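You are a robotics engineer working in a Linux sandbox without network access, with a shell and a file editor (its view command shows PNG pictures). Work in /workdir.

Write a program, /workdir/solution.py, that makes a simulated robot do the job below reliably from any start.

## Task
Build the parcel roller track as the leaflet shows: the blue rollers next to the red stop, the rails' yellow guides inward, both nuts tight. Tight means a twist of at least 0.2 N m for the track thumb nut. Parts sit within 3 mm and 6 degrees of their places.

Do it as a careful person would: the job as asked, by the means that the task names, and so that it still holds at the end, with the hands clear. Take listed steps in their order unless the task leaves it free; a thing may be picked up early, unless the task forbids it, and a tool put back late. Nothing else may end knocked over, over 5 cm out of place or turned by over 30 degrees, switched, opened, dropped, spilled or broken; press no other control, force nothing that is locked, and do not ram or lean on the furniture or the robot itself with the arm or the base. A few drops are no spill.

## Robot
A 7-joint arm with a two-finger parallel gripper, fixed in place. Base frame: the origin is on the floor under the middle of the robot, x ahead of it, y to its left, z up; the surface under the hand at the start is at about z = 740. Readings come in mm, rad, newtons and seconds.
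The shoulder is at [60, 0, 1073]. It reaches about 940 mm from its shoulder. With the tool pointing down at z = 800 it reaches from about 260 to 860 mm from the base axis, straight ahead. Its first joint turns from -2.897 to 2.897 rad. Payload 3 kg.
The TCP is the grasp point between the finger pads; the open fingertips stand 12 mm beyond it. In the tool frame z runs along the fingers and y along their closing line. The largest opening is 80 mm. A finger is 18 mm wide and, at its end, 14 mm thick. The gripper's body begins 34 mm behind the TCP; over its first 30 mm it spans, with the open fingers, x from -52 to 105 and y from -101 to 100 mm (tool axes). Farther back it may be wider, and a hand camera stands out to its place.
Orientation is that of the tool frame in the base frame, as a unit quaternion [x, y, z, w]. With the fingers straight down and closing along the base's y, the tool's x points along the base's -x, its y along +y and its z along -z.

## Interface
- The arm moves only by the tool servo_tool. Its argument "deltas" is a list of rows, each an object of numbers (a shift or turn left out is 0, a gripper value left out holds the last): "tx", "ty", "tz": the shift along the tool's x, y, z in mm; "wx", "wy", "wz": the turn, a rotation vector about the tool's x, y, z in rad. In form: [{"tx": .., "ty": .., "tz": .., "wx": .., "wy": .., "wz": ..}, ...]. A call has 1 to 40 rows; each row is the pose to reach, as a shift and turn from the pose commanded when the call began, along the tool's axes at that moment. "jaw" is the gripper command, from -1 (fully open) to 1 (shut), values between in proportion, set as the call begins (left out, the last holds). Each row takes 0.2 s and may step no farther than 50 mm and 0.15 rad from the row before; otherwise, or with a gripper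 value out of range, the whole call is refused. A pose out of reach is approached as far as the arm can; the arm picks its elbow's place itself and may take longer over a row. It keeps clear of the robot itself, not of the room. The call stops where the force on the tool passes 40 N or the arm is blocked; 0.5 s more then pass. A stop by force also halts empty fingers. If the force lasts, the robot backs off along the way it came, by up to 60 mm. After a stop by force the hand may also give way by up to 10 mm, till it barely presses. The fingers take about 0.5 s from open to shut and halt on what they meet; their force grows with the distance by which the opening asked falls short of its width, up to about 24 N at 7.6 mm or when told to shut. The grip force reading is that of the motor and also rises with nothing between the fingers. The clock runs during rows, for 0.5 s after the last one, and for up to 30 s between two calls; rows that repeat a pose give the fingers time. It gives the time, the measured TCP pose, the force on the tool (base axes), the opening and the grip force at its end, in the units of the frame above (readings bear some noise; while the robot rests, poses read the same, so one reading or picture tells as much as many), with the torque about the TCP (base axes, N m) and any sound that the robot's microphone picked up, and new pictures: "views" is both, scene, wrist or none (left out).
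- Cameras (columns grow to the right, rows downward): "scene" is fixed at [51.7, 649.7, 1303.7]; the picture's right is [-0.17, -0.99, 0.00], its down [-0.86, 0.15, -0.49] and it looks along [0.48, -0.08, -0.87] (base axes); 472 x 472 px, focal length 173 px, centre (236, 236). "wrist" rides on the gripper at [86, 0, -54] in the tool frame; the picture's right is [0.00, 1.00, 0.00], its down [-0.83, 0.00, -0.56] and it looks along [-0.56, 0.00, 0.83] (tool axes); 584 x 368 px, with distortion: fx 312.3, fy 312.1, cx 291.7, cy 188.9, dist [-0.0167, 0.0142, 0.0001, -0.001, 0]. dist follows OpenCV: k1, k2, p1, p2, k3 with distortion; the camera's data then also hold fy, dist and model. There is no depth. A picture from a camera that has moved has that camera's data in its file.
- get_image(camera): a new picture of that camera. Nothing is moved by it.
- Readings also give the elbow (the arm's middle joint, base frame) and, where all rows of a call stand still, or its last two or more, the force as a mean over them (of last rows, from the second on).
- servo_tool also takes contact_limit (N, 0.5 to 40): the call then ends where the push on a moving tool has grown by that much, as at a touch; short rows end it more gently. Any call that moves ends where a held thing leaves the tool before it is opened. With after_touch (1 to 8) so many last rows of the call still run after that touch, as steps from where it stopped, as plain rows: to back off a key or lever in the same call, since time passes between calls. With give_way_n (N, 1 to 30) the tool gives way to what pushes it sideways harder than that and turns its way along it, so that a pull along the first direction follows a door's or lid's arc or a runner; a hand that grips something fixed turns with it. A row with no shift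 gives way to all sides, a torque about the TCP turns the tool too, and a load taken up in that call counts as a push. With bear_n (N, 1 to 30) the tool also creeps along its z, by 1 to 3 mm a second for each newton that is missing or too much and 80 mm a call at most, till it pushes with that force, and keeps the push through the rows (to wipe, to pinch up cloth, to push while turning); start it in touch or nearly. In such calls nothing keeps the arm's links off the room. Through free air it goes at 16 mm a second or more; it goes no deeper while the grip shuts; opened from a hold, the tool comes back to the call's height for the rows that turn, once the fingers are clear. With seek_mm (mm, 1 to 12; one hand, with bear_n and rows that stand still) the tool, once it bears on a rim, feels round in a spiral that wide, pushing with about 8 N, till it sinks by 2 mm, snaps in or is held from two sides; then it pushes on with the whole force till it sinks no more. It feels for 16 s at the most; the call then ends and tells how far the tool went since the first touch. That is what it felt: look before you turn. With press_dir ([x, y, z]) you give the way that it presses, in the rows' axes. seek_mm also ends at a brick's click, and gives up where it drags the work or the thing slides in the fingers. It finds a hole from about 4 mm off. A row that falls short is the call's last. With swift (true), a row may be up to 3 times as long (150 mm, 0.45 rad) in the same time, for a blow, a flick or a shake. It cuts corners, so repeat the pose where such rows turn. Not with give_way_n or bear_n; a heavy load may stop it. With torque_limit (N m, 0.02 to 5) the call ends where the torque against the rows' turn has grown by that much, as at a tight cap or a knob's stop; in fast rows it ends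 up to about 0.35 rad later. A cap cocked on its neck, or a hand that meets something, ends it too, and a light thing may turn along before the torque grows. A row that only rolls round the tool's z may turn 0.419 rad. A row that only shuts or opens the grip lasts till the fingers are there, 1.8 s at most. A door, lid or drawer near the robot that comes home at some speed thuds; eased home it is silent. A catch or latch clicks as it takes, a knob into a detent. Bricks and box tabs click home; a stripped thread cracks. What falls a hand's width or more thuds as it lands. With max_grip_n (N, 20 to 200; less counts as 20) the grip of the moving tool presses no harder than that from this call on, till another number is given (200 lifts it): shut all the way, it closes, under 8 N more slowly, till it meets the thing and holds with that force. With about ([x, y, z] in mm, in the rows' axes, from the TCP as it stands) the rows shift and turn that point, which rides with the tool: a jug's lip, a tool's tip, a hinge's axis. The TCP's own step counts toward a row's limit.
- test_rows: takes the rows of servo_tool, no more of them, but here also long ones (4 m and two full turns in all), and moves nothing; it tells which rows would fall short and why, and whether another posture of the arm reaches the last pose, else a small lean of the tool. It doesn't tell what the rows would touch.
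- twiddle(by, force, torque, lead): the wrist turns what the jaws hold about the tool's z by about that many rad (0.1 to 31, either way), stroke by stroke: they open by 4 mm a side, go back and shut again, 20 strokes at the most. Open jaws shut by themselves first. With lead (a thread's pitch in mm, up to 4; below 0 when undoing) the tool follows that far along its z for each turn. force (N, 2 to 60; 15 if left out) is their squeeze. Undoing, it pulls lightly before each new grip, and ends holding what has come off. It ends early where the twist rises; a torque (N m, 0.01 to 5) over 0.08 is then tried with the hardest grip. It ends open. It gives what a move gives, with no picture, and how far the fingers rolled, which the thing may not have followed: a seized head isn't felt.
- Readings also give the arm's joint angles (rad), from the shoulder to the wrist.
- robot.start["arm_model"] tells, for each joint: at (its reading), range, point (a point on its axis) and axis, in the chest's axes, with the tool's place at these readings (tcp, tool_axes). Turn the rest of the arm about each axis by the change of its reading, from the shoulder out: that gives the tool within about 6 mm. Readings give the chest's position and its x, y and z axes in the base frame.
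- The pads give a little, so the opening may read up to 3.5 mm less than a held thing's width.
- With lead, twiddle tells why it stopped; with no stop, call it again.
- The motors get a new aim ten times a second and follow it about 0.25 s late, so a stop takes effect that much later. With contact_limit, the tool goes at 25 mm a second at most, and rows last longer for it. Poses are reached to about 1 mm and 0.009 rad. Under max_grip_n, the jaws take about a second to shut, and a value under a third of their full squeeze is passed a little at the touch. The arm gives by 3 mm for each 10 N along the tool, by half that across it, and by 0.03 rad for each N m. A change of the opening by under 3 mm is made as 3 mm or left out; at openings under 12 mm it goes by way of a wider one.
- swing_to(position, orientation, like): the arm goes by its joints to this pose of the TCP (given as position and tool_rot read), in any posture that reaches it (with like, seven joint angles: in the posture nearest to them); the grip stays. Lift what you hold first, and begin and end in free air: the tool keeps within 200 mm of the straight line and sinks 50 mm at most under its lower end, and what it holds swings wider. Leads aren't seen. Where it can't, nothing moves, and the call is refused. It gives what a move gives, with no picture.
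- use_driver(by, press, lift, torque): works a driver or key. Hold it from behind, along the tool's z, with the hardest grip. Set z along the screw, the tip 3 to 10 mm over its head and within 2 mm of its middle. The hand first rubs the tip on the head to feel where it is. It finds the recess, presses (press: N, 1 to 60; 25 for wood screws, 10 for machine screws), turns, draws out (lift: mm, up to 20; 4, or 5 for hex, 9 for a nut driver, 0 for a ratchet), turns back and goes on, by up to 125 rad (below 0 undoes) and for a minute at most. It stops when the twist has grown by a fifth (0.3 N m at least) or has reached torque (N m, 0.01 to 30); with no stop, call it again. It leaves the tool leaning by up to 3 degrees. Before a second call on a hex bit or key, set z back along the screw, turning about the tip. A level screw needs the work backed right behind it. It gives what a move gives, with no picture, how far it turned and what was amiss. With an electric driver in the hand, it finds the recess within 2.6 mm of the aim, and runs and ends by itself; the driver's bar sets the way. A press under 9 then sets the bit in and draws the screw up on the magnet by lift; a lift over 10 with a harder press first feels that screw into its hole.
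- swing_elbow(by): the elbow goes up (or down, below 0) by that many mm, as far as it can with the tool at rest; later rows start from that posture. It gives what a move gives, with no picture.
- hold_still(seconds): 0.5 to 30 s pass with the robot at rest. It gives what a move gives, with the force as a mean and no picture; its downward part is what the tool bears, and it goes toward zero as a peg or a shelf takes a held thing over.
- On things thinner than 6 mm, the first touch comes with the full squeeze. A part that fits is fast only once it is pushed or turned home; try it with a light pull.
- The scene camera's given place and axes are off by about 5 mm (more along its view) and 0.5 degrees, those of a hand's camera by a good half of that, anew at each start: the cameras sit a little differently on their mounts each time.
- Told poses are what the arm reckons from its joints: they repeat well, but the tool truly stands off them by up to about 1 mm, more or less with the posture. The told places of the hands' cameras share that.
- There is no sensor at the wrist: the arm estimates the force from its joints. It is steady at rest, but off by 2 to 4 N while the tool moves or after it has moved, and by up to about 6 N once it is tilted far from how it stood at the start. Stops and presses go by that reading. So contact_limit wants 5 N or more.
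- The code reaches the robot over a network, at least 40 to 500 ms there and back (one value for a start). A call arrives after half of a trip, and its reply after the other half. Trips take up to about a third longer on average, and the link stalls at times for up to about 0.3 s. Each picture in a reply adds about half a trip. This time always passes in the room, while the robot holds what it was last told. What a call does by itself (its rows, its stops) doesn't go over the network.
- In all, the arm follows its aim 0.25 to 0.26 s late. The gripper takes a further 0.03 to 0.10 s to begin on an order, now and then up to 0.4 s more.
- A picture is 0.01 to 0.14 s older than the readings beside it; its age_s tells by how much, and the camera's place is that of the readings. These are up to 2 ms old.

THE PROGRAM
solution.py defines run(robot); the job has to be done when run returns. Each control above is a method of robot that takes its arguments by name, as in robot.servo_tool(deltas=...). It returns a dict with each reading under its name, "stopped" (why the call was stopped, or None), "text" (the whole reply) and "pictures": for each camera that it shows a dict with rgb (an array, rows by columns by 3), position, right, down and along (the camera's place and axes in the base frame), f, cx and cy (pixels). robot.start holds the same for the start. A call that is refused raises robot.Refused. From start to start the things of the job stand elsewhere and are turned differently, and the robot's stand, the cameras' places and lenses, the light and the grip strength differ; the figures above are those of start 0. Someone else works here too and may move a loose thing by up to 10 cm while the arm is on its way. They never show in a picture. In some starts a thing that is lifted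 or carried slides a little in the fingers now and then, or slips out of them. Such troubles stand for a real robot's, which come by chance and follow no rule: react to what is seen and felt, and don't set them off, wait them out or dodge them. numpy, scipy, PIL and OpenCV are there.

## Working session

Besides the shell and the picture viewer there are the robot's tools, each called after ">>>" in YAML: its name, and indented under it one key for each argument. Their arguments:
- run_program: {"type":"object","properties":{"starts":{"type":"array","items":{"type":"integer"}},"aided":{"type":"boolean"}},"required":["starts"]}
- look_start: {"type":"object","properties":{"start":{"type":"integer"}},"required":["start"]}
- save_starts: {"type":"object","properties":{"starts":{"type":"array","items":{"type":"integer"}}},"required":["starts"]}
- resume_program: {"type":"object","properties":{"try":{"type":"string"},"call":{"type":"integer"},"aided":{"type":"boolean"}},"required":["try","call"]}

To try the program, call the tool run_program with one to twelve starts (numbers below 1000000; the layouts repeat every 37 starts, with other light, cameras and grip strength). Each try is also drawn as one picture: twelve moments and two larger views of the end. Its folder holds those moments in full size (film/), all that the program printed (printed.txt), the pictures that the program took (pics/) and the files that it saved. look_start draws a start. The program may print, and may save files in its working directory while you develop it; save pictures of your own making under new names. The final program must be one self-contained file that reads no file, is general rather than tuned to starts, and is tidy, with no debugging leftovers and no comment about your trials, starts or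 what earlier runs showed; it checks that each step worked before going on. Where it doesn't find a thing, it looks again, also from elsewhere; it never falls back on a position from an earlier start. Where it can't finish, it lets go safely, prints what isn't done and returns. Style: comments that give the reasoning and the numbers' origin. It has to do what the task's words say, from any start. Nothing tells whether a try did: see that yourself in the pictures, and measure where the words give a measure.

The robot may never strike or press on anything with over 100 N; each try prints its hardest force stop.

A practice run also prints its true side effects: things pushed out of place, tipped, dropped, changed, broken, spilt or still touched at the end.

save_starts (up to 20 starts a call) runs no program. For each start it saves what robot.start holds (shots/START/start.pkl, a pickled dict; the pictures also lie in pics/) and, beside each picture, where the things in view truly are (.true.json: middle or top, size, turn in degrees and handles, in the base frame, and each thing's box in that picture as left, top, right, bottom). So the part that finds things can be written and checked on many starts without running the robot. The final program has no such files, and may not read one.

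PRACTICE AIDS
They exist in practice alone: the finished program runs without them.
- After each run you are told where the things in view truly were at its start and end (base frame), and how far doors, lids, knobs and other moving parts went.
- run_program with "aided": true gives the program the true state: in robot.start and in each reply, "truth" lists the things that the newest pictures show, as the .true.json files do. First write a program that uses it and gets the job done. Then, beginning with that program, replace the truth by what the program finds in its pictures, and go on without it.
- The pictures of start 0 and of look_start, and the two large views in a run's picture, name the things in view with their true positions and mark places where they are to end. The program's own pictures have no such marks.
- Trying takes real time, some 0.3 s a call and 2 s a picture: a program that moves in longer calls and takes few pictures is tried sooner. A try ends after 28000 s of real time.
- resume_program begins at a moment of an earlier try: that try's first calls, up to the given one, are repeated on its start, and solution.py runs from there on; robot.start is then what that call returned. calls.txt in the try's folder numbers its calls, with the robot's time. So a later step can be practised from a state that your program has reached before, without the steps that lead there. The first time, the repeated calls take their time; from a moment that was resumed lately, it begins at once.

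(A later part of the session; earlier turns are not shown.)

View /workdir/tmp/m.png

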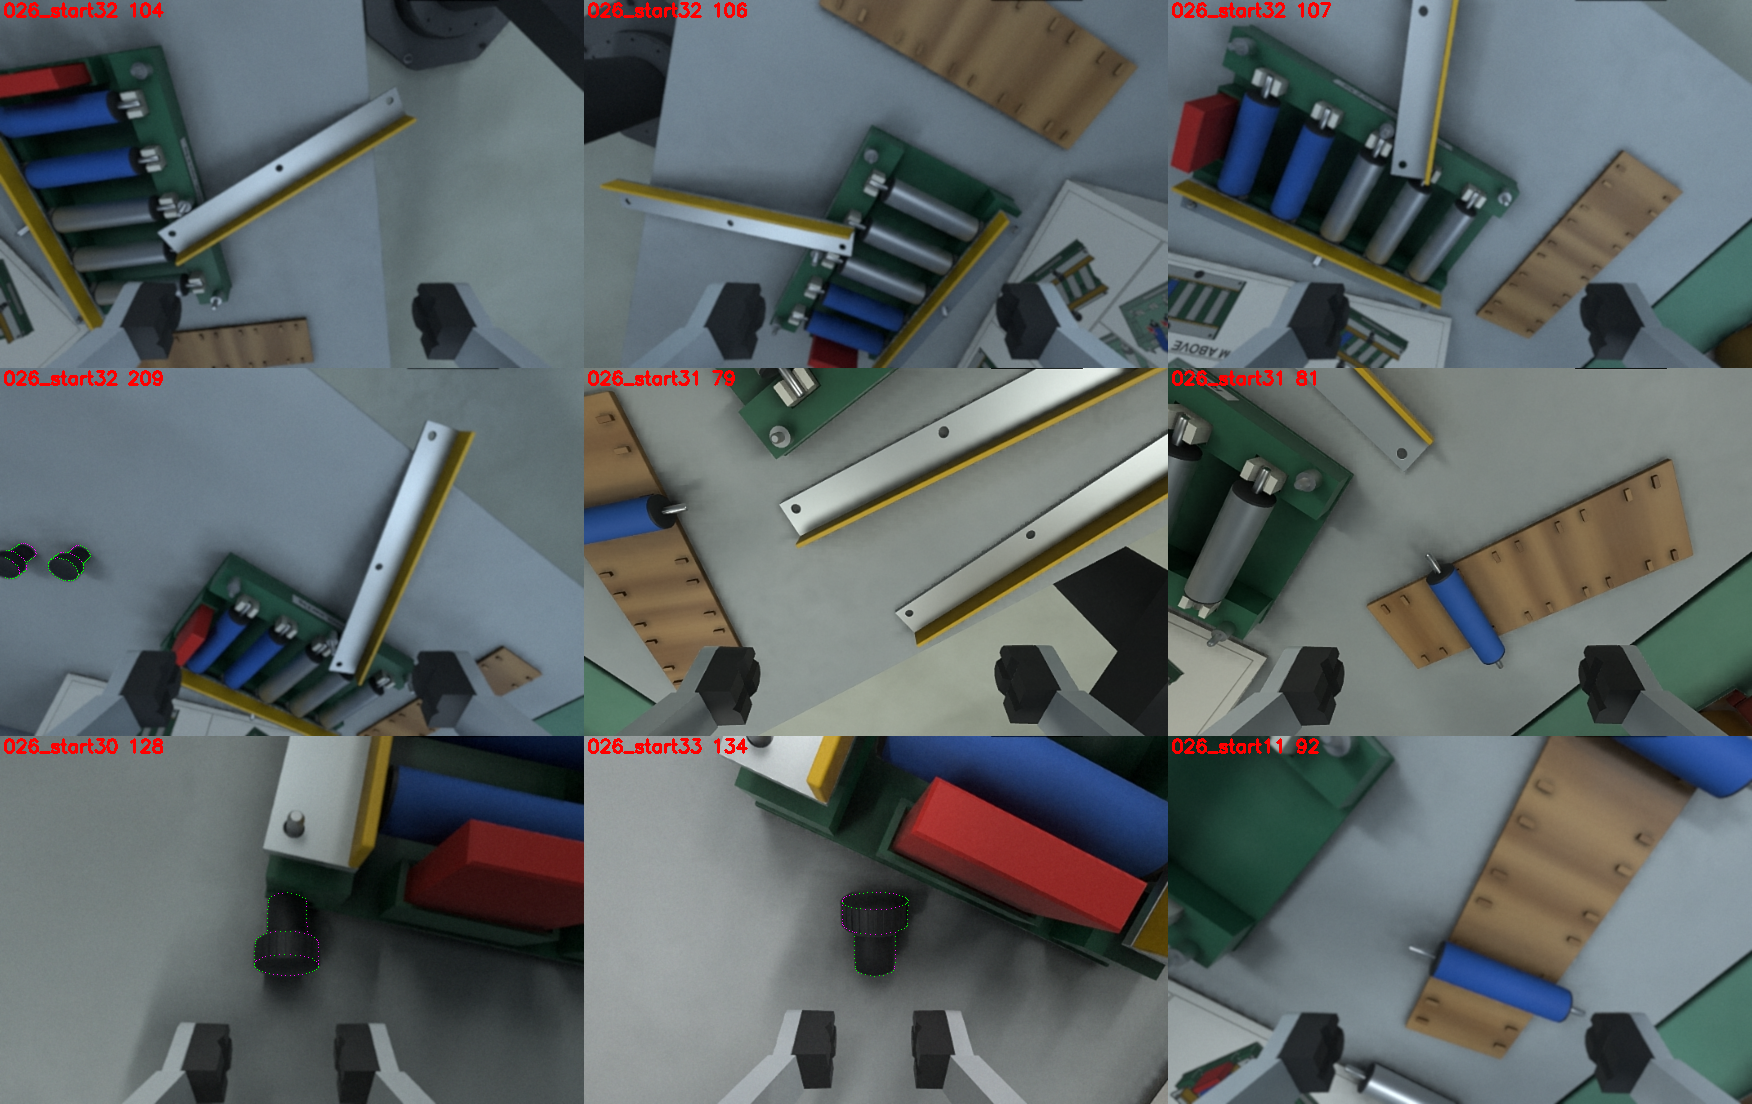

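```bash
cd /workdir; wc -l src/*; cat src/s0_head.py src/s5_arm.py
```

```text
    94 src/s0_head.py
   162 src/s1_shapes.py
   166 src/s2_parts.py
   246 src/s3_vision.py
   298 src/s4_search.py
   182 src/s5_arm.py
   135 src/s6_grips.py
   282 src/s7_table.py
   418 src/s8_job.py
  1983 total
"""Builds the parcel roller track in the order of its leaflet.

    1     the frame stands on the table
    2, 3  five bearing blocks into the far wall, five into the wall with the label
    4, 5  three steel rollers, then two blue ones at the end with the socket
    6     the red stop into its socket
    7     two rails onto the pins, their yellow guides inward
    8     two thumb nuts onto the studs, tight

Everything is found with the hand camera, by fitting the edges of a model of
each part to the picture. Lengths are in mm, angles in rad. A pose is a 4 x 4
matrix that takes a part's own coordinates to the robot's base frame.
"""
import re
from collections import Counter
from functools import cache, cached_property
from heapq import heappop, heappush
from itertools import count, permutations, product

import cv2
import numpy as np
from scipy.ndimage import gaussian_filter1d, maximum_filter
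from scipy.spatial.transform import Rotation

X, Y, Z = np.eye(3)
DEG = np.pi / 180


# ---------------------------------------------------------------- poses

def pose_of(place=(0, 0, 0), axes=None):
    pose = np.eye(4)
    pose[:3, 3] = place
    if axes is not None:
        pose[:3, :3] = axes
    return pose


def turn(vector):
    """The rotation matrix of a rotation vector."""
    return cv2.Rodrigues(np.asarray(vector, float))[0]


def turn_vector(axes):
    return Rotation.from_matrix(axes).as_rotvec()


def apply(pose, points):
    return np.asarray(points, float) @ pose[:3, :3].T + pose[:3, 3]


def inverse(pose):
    return pose_of(-pose[:3, :3].T @ pose[:3, 3], pose[:3, :3].T)


def shifted(pose, by):
    return pose_of(pose[:3, 3] + by, pose[:3, :3])


def nudged(pose, twist, axes=np.eye(3)):
    """The pose shifted by twist[:3] and turned on the spot by twist[3:], along the given axes."""
    return pose_of(pose[:3, 3] + axes @ twist[:3], turn(axes @ twist[3:]) @ pose[:3, :3])


def norm(vector):
    return float(np.linalg.norm(vector))


def unit(vectors):
    return vectors / np.maximum(np.linalg.norm(vectors, axis=-1, keepdims=True), 1e-9)


def heading(vector):
    return float(np.arctan2(vector[1], vector[0]))


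def level(angle):
    """The level unit vector with this heading, or one for each of many."""
    return np.array([np.cos(angle), np.sin(angle), 0 * angle]).T


def all_round(number):
    """So many evenly spaced headings."""
    return 2 * np.pi * np.arange(number) / number


def wrapped(angle, period=2 * np.pi):
    return (angle + period / 2) % period - period / 2


def angle_between(a, b):
    return float(np.arccos(np.clip(unit(a) @ unit(b), -1, 1)))


# ---------------------------------------------------------------- the arm

class Trouble(Exception):
    """A step went wrong in a way that another try may mend."""


class Slipped(Trouble):
    """The part is no longer between the fingers."""


class GiveUp(Exception):
    """The job can't be finished."""


DOWN = np.diag([-1.0, 1.0, -1.0])         # fingers down, the camera looking along +x
MOST_LEAN = 56 * DEG                      # beyond that the hand's body comes down among the parts


def facing(yaw, pitch=0.0):
    """Tool axes with the camera looking along this heading; pitch raises the view."""
    return turn(Z * yaw) @ turn(-Y * pitch) @ DOWN


def backed(tool, by):
    return shifted(tool, -tool[:3, 2] * by)


def lean_of(tool):
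    return angle_between(-Z, tool[:3, 2])


def turn_between(a, b):
    return norm(turn_vector(a[:3, :3].T @ b[:3, :3]))


class Arm:
    """Moves the tool through poses in the base frame and keeps the latest readings."""

    def __init__(self, robot):
        self.robot = robot
        self.reply = robot.start
        self.shoulder = np.add(robot.start["chest position"], robot.start["arm_model"]["point"][1])
        self.gripping = 0.0               # the width of what the jaws hold

    @property
    def pose(self):
        return tool_pose(self.reply)

    @property
    def width(self):
        return self.reply["width"]

    def bearing(self, place):
        return heading(place - self.shoulder)

    def split(self, pose):
        """A pose as seven numbers that can be blended: place, lean and yaw. The yaw is counted
        the way the last joint can turn: from 119 degrees right of the arm's bearing to 209 left."""
        lean = unit(np.array([pose[1, 2], -pose[0, 2], 0])) * lean_of(pose)
        yaw = heading(-turn(-lean) @ pose[:3, 0])
        middle = self.bearing(pose[:3, 3]) + 45 * DEG
        return np.r_[pose[:3, 3], lean, middle + wrapped(yaw - middle)]

    def strain(self, pose):
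        """How awkward a pose is for the arm: about 1 for a lean of 15 degrees, infinite out of reach.
        By the arm's model, upper arm and forearm are 327 and 393 long, and the last joint lies 88
        aside of the wrist and 207 behind the TCP."""
        lean, along = lean_of(pose), pose[:3, 2]
        outward = pose[:3, 3] - 207 * along - self.shoulder
        aside = unit(outward - (outward @ along) * along)
        wrist = outward - 88 * aside
        stretch = norm(wrist)
        if lean > MOST_LEAN or not 200 < stretch < 714:
            return np.inf
        # Leaning outward unbends the wrist, which flips round once it is straight.
        at_wrist = np.arccos((393 ** 2 + stretch ** 2 - 327 ** 2) / (2 * 393 * stretch))
        bend = (np.arctan2(wrist @ aside, wrist @ along) - at_wrist) / DEG - 12
        # Leaning sideways swings the elbow out, and uses up some of the last joint's range.
        swing = abs(np.arcsin(np.cross(aside, along)[2])) / DEG
        yaw = (self.split(pose)[6] - self.bearing(pose[:3, 3])) / DEG
        if bend < 5:
            return np.inf
        return ((lean / (15 * DEG)) ** 2 + (max(0, stretch - 702) / 8) ** 2 + (max(0, 25 - bend) / 6) ** 2
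                + (swing / 25) ** 2 + abs(yaw) / 300 + (max(0, abs(yaw - 45) + swing / 2 - 150) / 10) ** 2)

    def between(self, start, goal, stride=45.0, swing=0.12):
        """Poses from start to goal in steps that the servo takes (50 mm and 0.15 rad at most)."""
        a, b = self.split(start), self.split(goal)
        steps = int(np.ceil(max(norm((b - a)[:3]) / stride, norm((b - a)[3:]) / swing, 1e-3)))
        blends = (a + (b - a) * k / steps for k in range(1, steps + 1))
        return [pose_of(each[:3], turn(each[3:6]) @ facing(each[6])) for each in blends]

    def through(self, goals, *steps):
        return [pose for a, b in zip([self.pose, *goals], goals) for pose in self.between(a, b, *steps)]

    def rows(self, poses):
        back = inverse(self.pose)         # rows count from the commanded pose: the same, unless the tool presses
        rows, swing = [], np.zeros(3)
        for step in (back @ pose for pose in poses):
            short = turn_vector(step[:3, :3])         # past half a turn, the long way round is meant
            swing = min((short, short - 2 * np.pi * unit(short)), key=lambda way: norm(way - swing))
            rows.append(dict(zip(("tx", "ty", "tz", "wx", "wy", "wz"), map(float, [*step[:3, 3], *swing]))))
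        return rows

    def reaches(self, *goals):
        """Asks the robot whether the arm gets through these poses."""
        reply = self.robot.test_rows(deltas=self.rows(self.through(goals, 300, 0.6)))
        note("   test_rows", reply["text"][:150])  #D
        return not re.search(r"short: row \d", reply["text"])

    def servo(self, poses, opening=None, **options):
        """One call through these poses. Returns why it was stopped, or None."""
        if opening is not None:
            options["jaw"] = float(np.clip(1 - opening / 40, -1, 1))
            self.gripping = 0.0
        self.reply = self.robot.servo_tool(deltas=self.rows(poses), **options)
        if self.reply["stopped"] or "reach" in self.reply["text"]: note("   stop:", (self.reply["stopped"] or "")[:70], [l[:120] for l in self.reply["text"].split("\n") if "reach" in l or "sound" in l or "heard" in l])  #D
        if self.width < self.gripping / 2:
            self.gripping = 0.0
            raise Slipped("the part slipped out of the fingers")
        return self.reply["stopped"]

    def go(self, *goals, stride=45.0, picture=False, **options):
        """Straight through the goals. Returns why it was stopped, or None."""
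        poses = self.through(goals, stride)
        if picture:                       # the arm lags by 0.25 s and a picture by 0.14 s: let it come to rest
            poses.append(poses[-1])
        while poses:
            # A call takes 40 rows, and a rotation vector under half a turn.
            number = next((k for k, pose in enumerate(poses) if k == 40 or turn_between(self.pose, pose) > 2.8), len(poses))
            now, poses = poses[:number], poses[number:]
            stopped = self.servo(now, views="wrist" if picture and not poses else "none", **options)
            if stopped:
                return stopped
            if poses:
                if norm((now[-1] - self.pose)[:3, 3]) > 10 or turn_between(now[-1], self.pose) > 0.1:
                    return "the arm fell short of a pose"
                poses[:1] = self.between(self.pose, poses[0], stride)
        return None

    def move(self, *goals, **options):
        """The same through free air, where the tool has to arrive."""
        stopped = self.go(*goals, **options)
        if stopped or norm((goals[-1] - self.pose)[:3, 3]) > 5 or turn_between(goals[-1], self.pose) > 3 * DEG:
            note("   SHORT", goals[-1][:3, 3], (goals[-1] - self.pose)[:3, 3], turn_between(goals[-1], self.pose) / DEG, np.array(self.reply["joint angles"]))  #D
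            raise Trouble(stopped or "the arm fell short of a pose")

    def settle(self, goal, tolerance):
        """The joints stick by up to a millimetre; repeat the correction until the tool is this close sideways."""
        for _ in range(8):
            off = (goal - self.pose)[:3, 3]
            if norm(off[:2]) < tolerance and abs(off[2]) < 1.5 and turn_between(goal, self.pose) < tolerance * DEG:
                return
            self.move(goal)

    def sink(self, height, **options):
        return self.go(shifted(self.pose, Z * (height - self.pose[2, 3])), stride=5, **options)

    def press(self, height):
        """Aims the tool straight down at this height. The arm gives by 0.3 mm a newton, so where
        something is in the way it stays above; returns where, and takes the load off again."""
        stopped = self.sink(height)
        reached = self.pose[2, 3]
        note("  press", reached - height, np.array(self.reply["contact_force"]))  #D
        if reached > height + 0.7 and not stopped:
            self.go(shifted(self.pose, Z * (reached - height)))
        return reached

    def jaws(self, opening):
        self.servo([self.pose], opening=opening)

    def screw(self, torque):
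        """A minute of turning what is between the fingers clockwise, along a thread of 1 mm (M6).
        Returns how far the fingers rolled, and the twist at which that ended (0 if it didn't)."""
        self.reply = self.robot.twiddle(by=25, force=15, torque=torque, lead=1.0)
        stopped = self.reply["stopped"] or ""
        note("  twiddle", self.reply["fingers rolled"], self.reply["strokes"], stopped, np.array(self.reply["position"]), [l for l in self.reply["text"].split("\n") if "sound" in l or "crack" in l])  #D
        slipping = re.search(r"at about ([\d.]+) N m", stopped)
        twist = torque if "torque asked for" in stopped else float(slipping[1]) if slipping else 0.0
        return self.reply["fingers rolled"], twist
```

```bash
cd /workdir; cat src/s7_table.py
```

```text
# ---------------------------------------------------------------- what is where

CELL = 5.0                                # of the maps of the table
GRID = np.dstack([*np.mgrid[-1000:1000:CELL, -1000:1000:CELL], np.full((400, 400), TABLE)])


def cells(points):
    return tuple(np.clip(np.rint(points[:, :2] / CELL).astype(int) + 200, 0, 399).T)


def room(tool, opening, obstacles):
    """The least gap between the hand at this pose and the table or an obstacle."""
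    hand = hand_shape(round(opening))
    gap = apply(tool, hand.corners)[:, 2].min() - TABLE
    return gap if gap < 0 else min(gap, hand.gap(apply(inverse(tool), obstacles)))


class Bench:
    """Keeps track of the things on the table, and takes the hand about between them."""

    def __init__(self, arm, seats):
        self.arm, self.seats = arm, seats
        self.mount = told_mount(arm.robot.start)
        self.tint = None
        self.frame = self.leaflet = None
        self.loose = []
        self.held = None                  # the part in the fingers ...
        self.hold = None                  # ... and its pose in the tool frame
        self.bare = np.zeros(GRID.shape[:2], bool)        # where the table has been seen with nothing on it
        self.tabletop = np.zeros_like(self.bare)          # between the kit's parts there surely is table

    def bodies(self, but=()):
        seated = [seat for seat in self.seats if seat.part]
        for seat in seated:
            seat.part.pose = self.frame.pose @ shifted(seat.pose, Z * seat.thread)
        if self.held:
            self.held.pose = self.arm.pose @ self.hold
        known = [self.frame, self.leaflet, self.held] + [seat.part for seat in seated] + self.loose
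        return [part for part in known if part and part not in but]

    def missing(self):
        """The kinds of which fewer parts are known than seats are empty."""
        known = Counter(part.kind for part in self.loose + [self.held] if part)
        return list(Counter(seat.kind for seat in self.seats if not seat.part) - known)

    def obstacles(self, *but):
        """Points all over the known bodies."""
        points = np.vstack([np.empty((0, 3))] + [body.skin for body in self.bodies(but=(*but, self.held))])
        return points[points[:, 2] > TABLE + 1]

    def relief(self, *but):
        """A map of how high they reach."""
        heights, points = np.full(GRID.shape[:2], TABLE), self.obstacles(*but)
        np.maximum.at(heights, cells(points), points[:, 2])
        return heights

    def free_spots(self, part):
        """A few places on the bare table near a part, and the map of how much room there is round each place."""
        free = self.bare & self.tabletop & (self.relief(part) == TABLE)
        free[cells(part.skin)] |= part.bottom < TABLE + 2
        space = CELL * cv2.distanceTransform(np.uint8(free), cv2.DIST_L2, 5)
        reach = np.linalg.norm((GRID - self.arm.shoulder)[..., :2], axis=2)
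        merit = np.minimum(space, 100) - 0.06 * np.linalg.norm(GRID - part.middle, axis=2)
        merit[np.abs(reach - 570) > 170] = -np.inf
        spots = []
        for _ in range(6):
            spots.append(GRID.reshape(-1, 3)[merit.argmax()])
            merit[np.linalg.norm(GRID - spots[-1], axis=2) < 40] = -np.inf
        return spots, space

    # ---- moving

    def travel(self, *goals, **options):
        """Through the goals, 8 mm clear of all that is on the way, but no higher: a part that slips
        out then doesn't bounce far. Things that aren't of the kit, like the scanner, are under 30 tall."""
        arm = self.arm
        load = hand_shape(round(max(arm.width, options.get("opening", 0)))).skin
        if self.held:
            load = np.vstack([load, apply(self.hold, self.held.shape.skin)])
        unseen = 62 if STOP in self.missing() else 30
        tops = cv2.dilate(np.maximum(self.relief(), TABLE + unseen), np.ones((5, 5))) + 8
        way = [arm.pose] + arm.through(goals, 25)
        loads = (apply(pose, load) for pose in way)
        heights = [pose[2, 3] + max(0, (tops[cells(each)] - each[:, 2]).max()) for pose, each in zip(way, loads)]
        # Without dips; up a row early and down a row late, because the arm cuts corners.
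        heights = np.minimum(np.maximum.accumulate(heights), np.maximum.accumulate(heights[::-1])[::-1])
        way = [shifted(pose, Z * (height - pose[2, 3])) for pose, height in zip(way, maximum_filter(heights, 3))]
        arm.move(way[0], *way, way[-1], goals[-1], stride=30, **options)

    # ---- looking

    def view(self):
        return View(self.arm.reply, self.mount, self.tint)

    def screened(self, view, *but):
        view.screens = [(body.shape, body.pose) for body in self.bodies(but)]
        return view

    def view_from(self, tool):
        jaws = {} if self.held else {"opening": 80}
        try:
            self.travel(tool, picture=True, **jaws)
        except Slipped:
            raise
        except Trouble:                   # a picture from a little short of there does as well
            self.arm.go(self.arm.pose, picture=True, **jaws)
        return self.view()

    def look(self, target, distance, aside=0.0, pitch=0.0):
        """A picture centred on a place, from the robot's side of it or so far round to the left."""
        arm, obstacles = self.arm, self.obstacles()
        axes = facing(arm.bearing(target) + aside * DEG, pitch * DEG)
        camera = axes @ self.mount[:3, :]
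        tool = pose_of(target - camera[:, 2] * distance - camera[:, 3], axes)
        for _ in range(10):
            reach = norm((tool[:3, 3] - arm.shoulder)[:2])
            if arm.strain(tool) < 6 and room(shifted(tool, -Z * 10), 80, obstacles) > 10 and reach > 290:
                break
            tool = shifted(tool, level(arm.bearing(target)) * (30 if reach < 400 else -30))
        return self.view_from(tool)

    def find_frame(self):
        """Sweeps the table from high up, to both sides of where the hand starts."""
        start = self.arm.bearing(self.arm.pose[:3, 3])
        for aside, radius in [(a, 430) for a in (0, 35, 70, -35, -70)] + [(a, 340) for a in (-52, -17, 17, 52, 90)]:
            yaw = start + aside * DEG
            tool = pose_of(self.arm.shoulder * (1, 1, 0) + level(yaw) * radius + Z * (TABLE + 290), facing(yaw, 8 * DEG))
            for frame in search(self.view_from(tool), FRAME, enough=0.35)[:1]:
                note("frame?", frame.middle, frame.score, frame.info)  #D
                if self.calibrate(frame):
                    return
        raise GiveUp("the frame is nowhere to be seen")

    def calibrate(self, frame):
        """The camera sits up to 7 mm off its told place. Pictures of the frame from four sides agree
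        only with the true mount, and the pads in them show where the TCP is; all is solved together."""
        views = [self.look(frame.middle, 260, aside, pitch) for aside, pitch in ((-60, 0), (0, -12), (65, 0), (130, -8))]
        mount, pose = calibration(views, self.mount, frame.pose)
        poses = [pose, pose @ pose_of(axes=turn(Z * np.pi))]      # only the socket tells its ends apart
        supports = [np.mean([view.support(frame.shape, each)[0] for view in views]) for each in poses]
        note("calibrated", mount[:3, 3], supports, pose[:3, 3], heading(pose[:3, 0]) / DEG)  #D
        if max(supports) < 0.6:
            return False
        pose = poses[np.argmax(supports)]
        self.mount, self.frame = mount, Part(FRAME, pose)
        # Most of what lies round the frame is bare table: that gives the colour that all others are counted from.
        ring = apply(pose, level(all_round(300)) * (200, 140, 0))
        tones = [view.read(view.tones, view.project(ring[self.screened(view).shows(ring)])) for view in views]
        self.tint = np.median(np.vstack(tones), axis=0)[:2]
        return True

    def find_frame_again(self):
        """For a frame that has been pushed or moved; it is taken not to have been turned round."""
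        frame = self.frame
        views = [self.look(frame.middle, 280, aside, -8) for aside in (-30, 40)]
        before = frame.pose

        def support_from(guess):
            frame.pose = min((guess @ twin for twin in twins(FRAME)), key=lambda pose: turn_between(pose, before))
            for reaches in ((8, 6, 4), (3, 2, 1, 1)):         # the parts in it move with it, and hide other edges
                screened = [self.screened(view, frame) for view in views]
                frame.pose = fit(screened, frame.shape, frame.pose, (5, 5, 0, 0, 0, 0.04), FRAME.middle, reaches=reaches)
            support = np.mean([view.support(frame.shape, frame.pose)[0] for view in views])
            note("  frame again", support, (inverse(before) @ frame.pose)[:3, 3], turn_between(before, frame.pose) / DEG)  #D
            return support

        guesses = (each.pose for view in views for each in search(view, FRAME, apply(before, FRAME.middle), 200, 0.2)[:2])
        if support_from(before) < 0.55 and not any(support_from(guess) > 0.55 for guess in guesses):
            frame.pose = before

    def find_leaflet(self):
        """It stands close behind the frame, so the hand has to know of it."""
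        for aside in (5, 20, -10):
            yaw = self.arm.bearing(self.frame.middle) + aside * DEG
            view = self.view_from(pose_of(self.frame.middle - level(yaw) * 220 + Z * 280, facing(yaw, 25 * DEG)))
            found = search(self.screened(view), LEAFLET, self.frame.middle, 450, enough=0.5)
            note("leaflet", [(apply(inverse(self.frame.pose), p.pose[:3, 3]), p.score) for p in found[:2]])  #D
            if found:
                self.leaflet = min(found, key=lambda board: norm(board.middle - self.frame.middle))
                return

    def review(self, view):
        """Brings the map of the bare table and the loose parts up to date with a picture.
        Forgets the parts that are plainly not where they were, and returns them."""
        pixels = view.project(GRID)
        plain = cv2.erode(np.uint8(view.coloured("table") & view.open), np.ones((5, 5))) > 0
        self.bare |= view.read(plain, pixels) & view.inside(pixels) & (np.linalg.norm(GRID - view.eye, axis=2) < 500)
        gone = []
        for part in list(self.loose):
            in_sight = self.screened(view, part).shows(part.core).mean()
            away = norm(part.middle - view.eye)
            if in_sight < 0.4 or away > 420:
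                continue
            again = refined([view], part, 1.5, new=False)
            if again.score < 0.7:
                again = polished([view], again, new=False)
            if again.score > 0.6:         # of two sightings the nearer counts more
                if again.score * 300 / away > part.score or norm(again.middle - part.middle) > 1.5 and again.score > 0.75:
                    part.pose, part.score = again.pose, again.score * 300 / away
            elif in_sight > 0.9 and again.score < 0.45 and (part.kind is STEEL or filling(view, part) < 0.9):
                gone.append(part)
                self.loose.remove(part)
                note("  gone", part.kind.name, self.local(part.middle), again.score, getattr(again, "info", None))  #D
        return gone

    def local(self, points):
        return apply(inverse(self.frame.pose), points)

    def admit(self, part, view):
        """Takes note of a newly found part, if it is within reach and in no known body's place."""
        if (norm((part.middle - self.arm.shoulder)[:2]) < 950
                and all(body.distance(part.core).min() > 0.5 for body in self.bodies())):
            note("  new", part.kind.name, self.local(part.middle), "up", part.pose[2, :3], part.score, part.info)  #D
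            part.score *= 300 / norm(part.middle - view.eye)
            self.loose.append(part)

    def scan(self, view, kinds, near=None, within=0):
        """Searches a picture for parts of these kinds that stand as they were laid out."""
        for kind in kinds:
            self.screened(view, *(part for part in self.loose if part.kind is kind))
            for part in search(view, kind, near, within):
                self.admit(part, view)

    def find_foot(self, stop):
        """A fit can't tell the stop's ends apart. If it stands, that is taken to be
        on its foot; if it lies, each end is looked at from close by."""
        def from_close(pose):
            aside = wrapped(heading(pose[:3, 2]) - self.arm.bearing(pose[:3, 3]) - 45 * DEG) / DEG + 45
            return footness(self.look(pose[:3, 3] + Z * 7, 120, np.clip(aside, -100, 190)), pose)

        poses = [stop.pose, STOP.pose(stop.middle, stop.pose[:3, :3] @ turn(Y * np.pi))]
        marks = [from_close(pose) if abs(pose[2, 0]) > 0.7 else pose[2, 2] for pose in poses]
        note("  foot", marks)  #D
        stop.pose = poses[np.argmax(marks)]

    def spots(self):
        """Places to search: rings round the frame, as far as the arm can work."""
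        places = [apply(self.frame.pose, level(angle * DEG) * radius)
                  for radius in (270, 440) for angle in (20, -30, -90, -160, 160, 70)]
        return [place for place in places if 330 < norm((place - self.arm.shoulder)[:2]) < 900]

    def survey(self):
        """Looks over the table, from up to three sides, until all parts of the kit are found."""
        for aside, place in product((0, 60, -60), self.spots()):
            if not self.missing():
                break
            view = self.look(place, 310, aside, -8)
            self.review(view)
            self.scan(view, self.missing())
        things = np.vstack([apply(body.pose, body.shape.corners) for body in self.loose + [self.frame]])
        outline = cv2.convexHull(np.array(cells(things), np.int32)[::-1].T.copy())
        self.tabletop |= cv2.dilate(cv2.fillConvexPoly(np.zeros(GRID.shape[:2]), outline, 1), np.ones((9, 9))) > 0
        note("survey", Counter(p.kind.name for p in self.loose))  #D

    def hunt(self, kind, place):
        """Finds a part that has fallen or been moved: at the place where it was lost, round it, or
        anywhere on the table. Whatever it has knocked away there is searched for with it."""
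        wanted, place = {kind}, np.r_[place[:2], TABLE + 20]
        ring = [place + aside for aside in level(all_round(6) + self.arm.bearing(place)) * 150]
        for attempt, spot in enumerate([place, place] + ring + self.spots()):
            if not wanted & set(self.missing()):
                return
            if not 300 < norm((spot - self.arm.shoulder)[:2]) < 920:
                continue
            distance = max(180, 130 + kind.radius) + (50 if attempt else 0)
            views = [self.look(spot, distance, aside, -8) for aside in ((-50, 50, 160) if attempt == 1 else (-95, 0, 110))]
            wanted |= {part.kind for view in views for part in self.review(view)}
            for each in wanted & set(self.missing()):
                views = [self.screened(view) for view in views]
                note("  hunt", each.name, attempt, self.local(spot), round(time.process_time()))  #D
                for part in search_fallen(views, each, self.bodies(), spot, doubt=attempt == 1):
                    if each in self.missing():
                        self.admit(part, views[1])
                    if each is STOP and part in self.loose:
                        self.find_foot(part)

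    def seek_anew(self, part):
        """Forgets how a part lies, and finds it again."""
        self.loose = [other for other in self.loose if other is not part]
        self.hunt(part.kind, part.middle)
```

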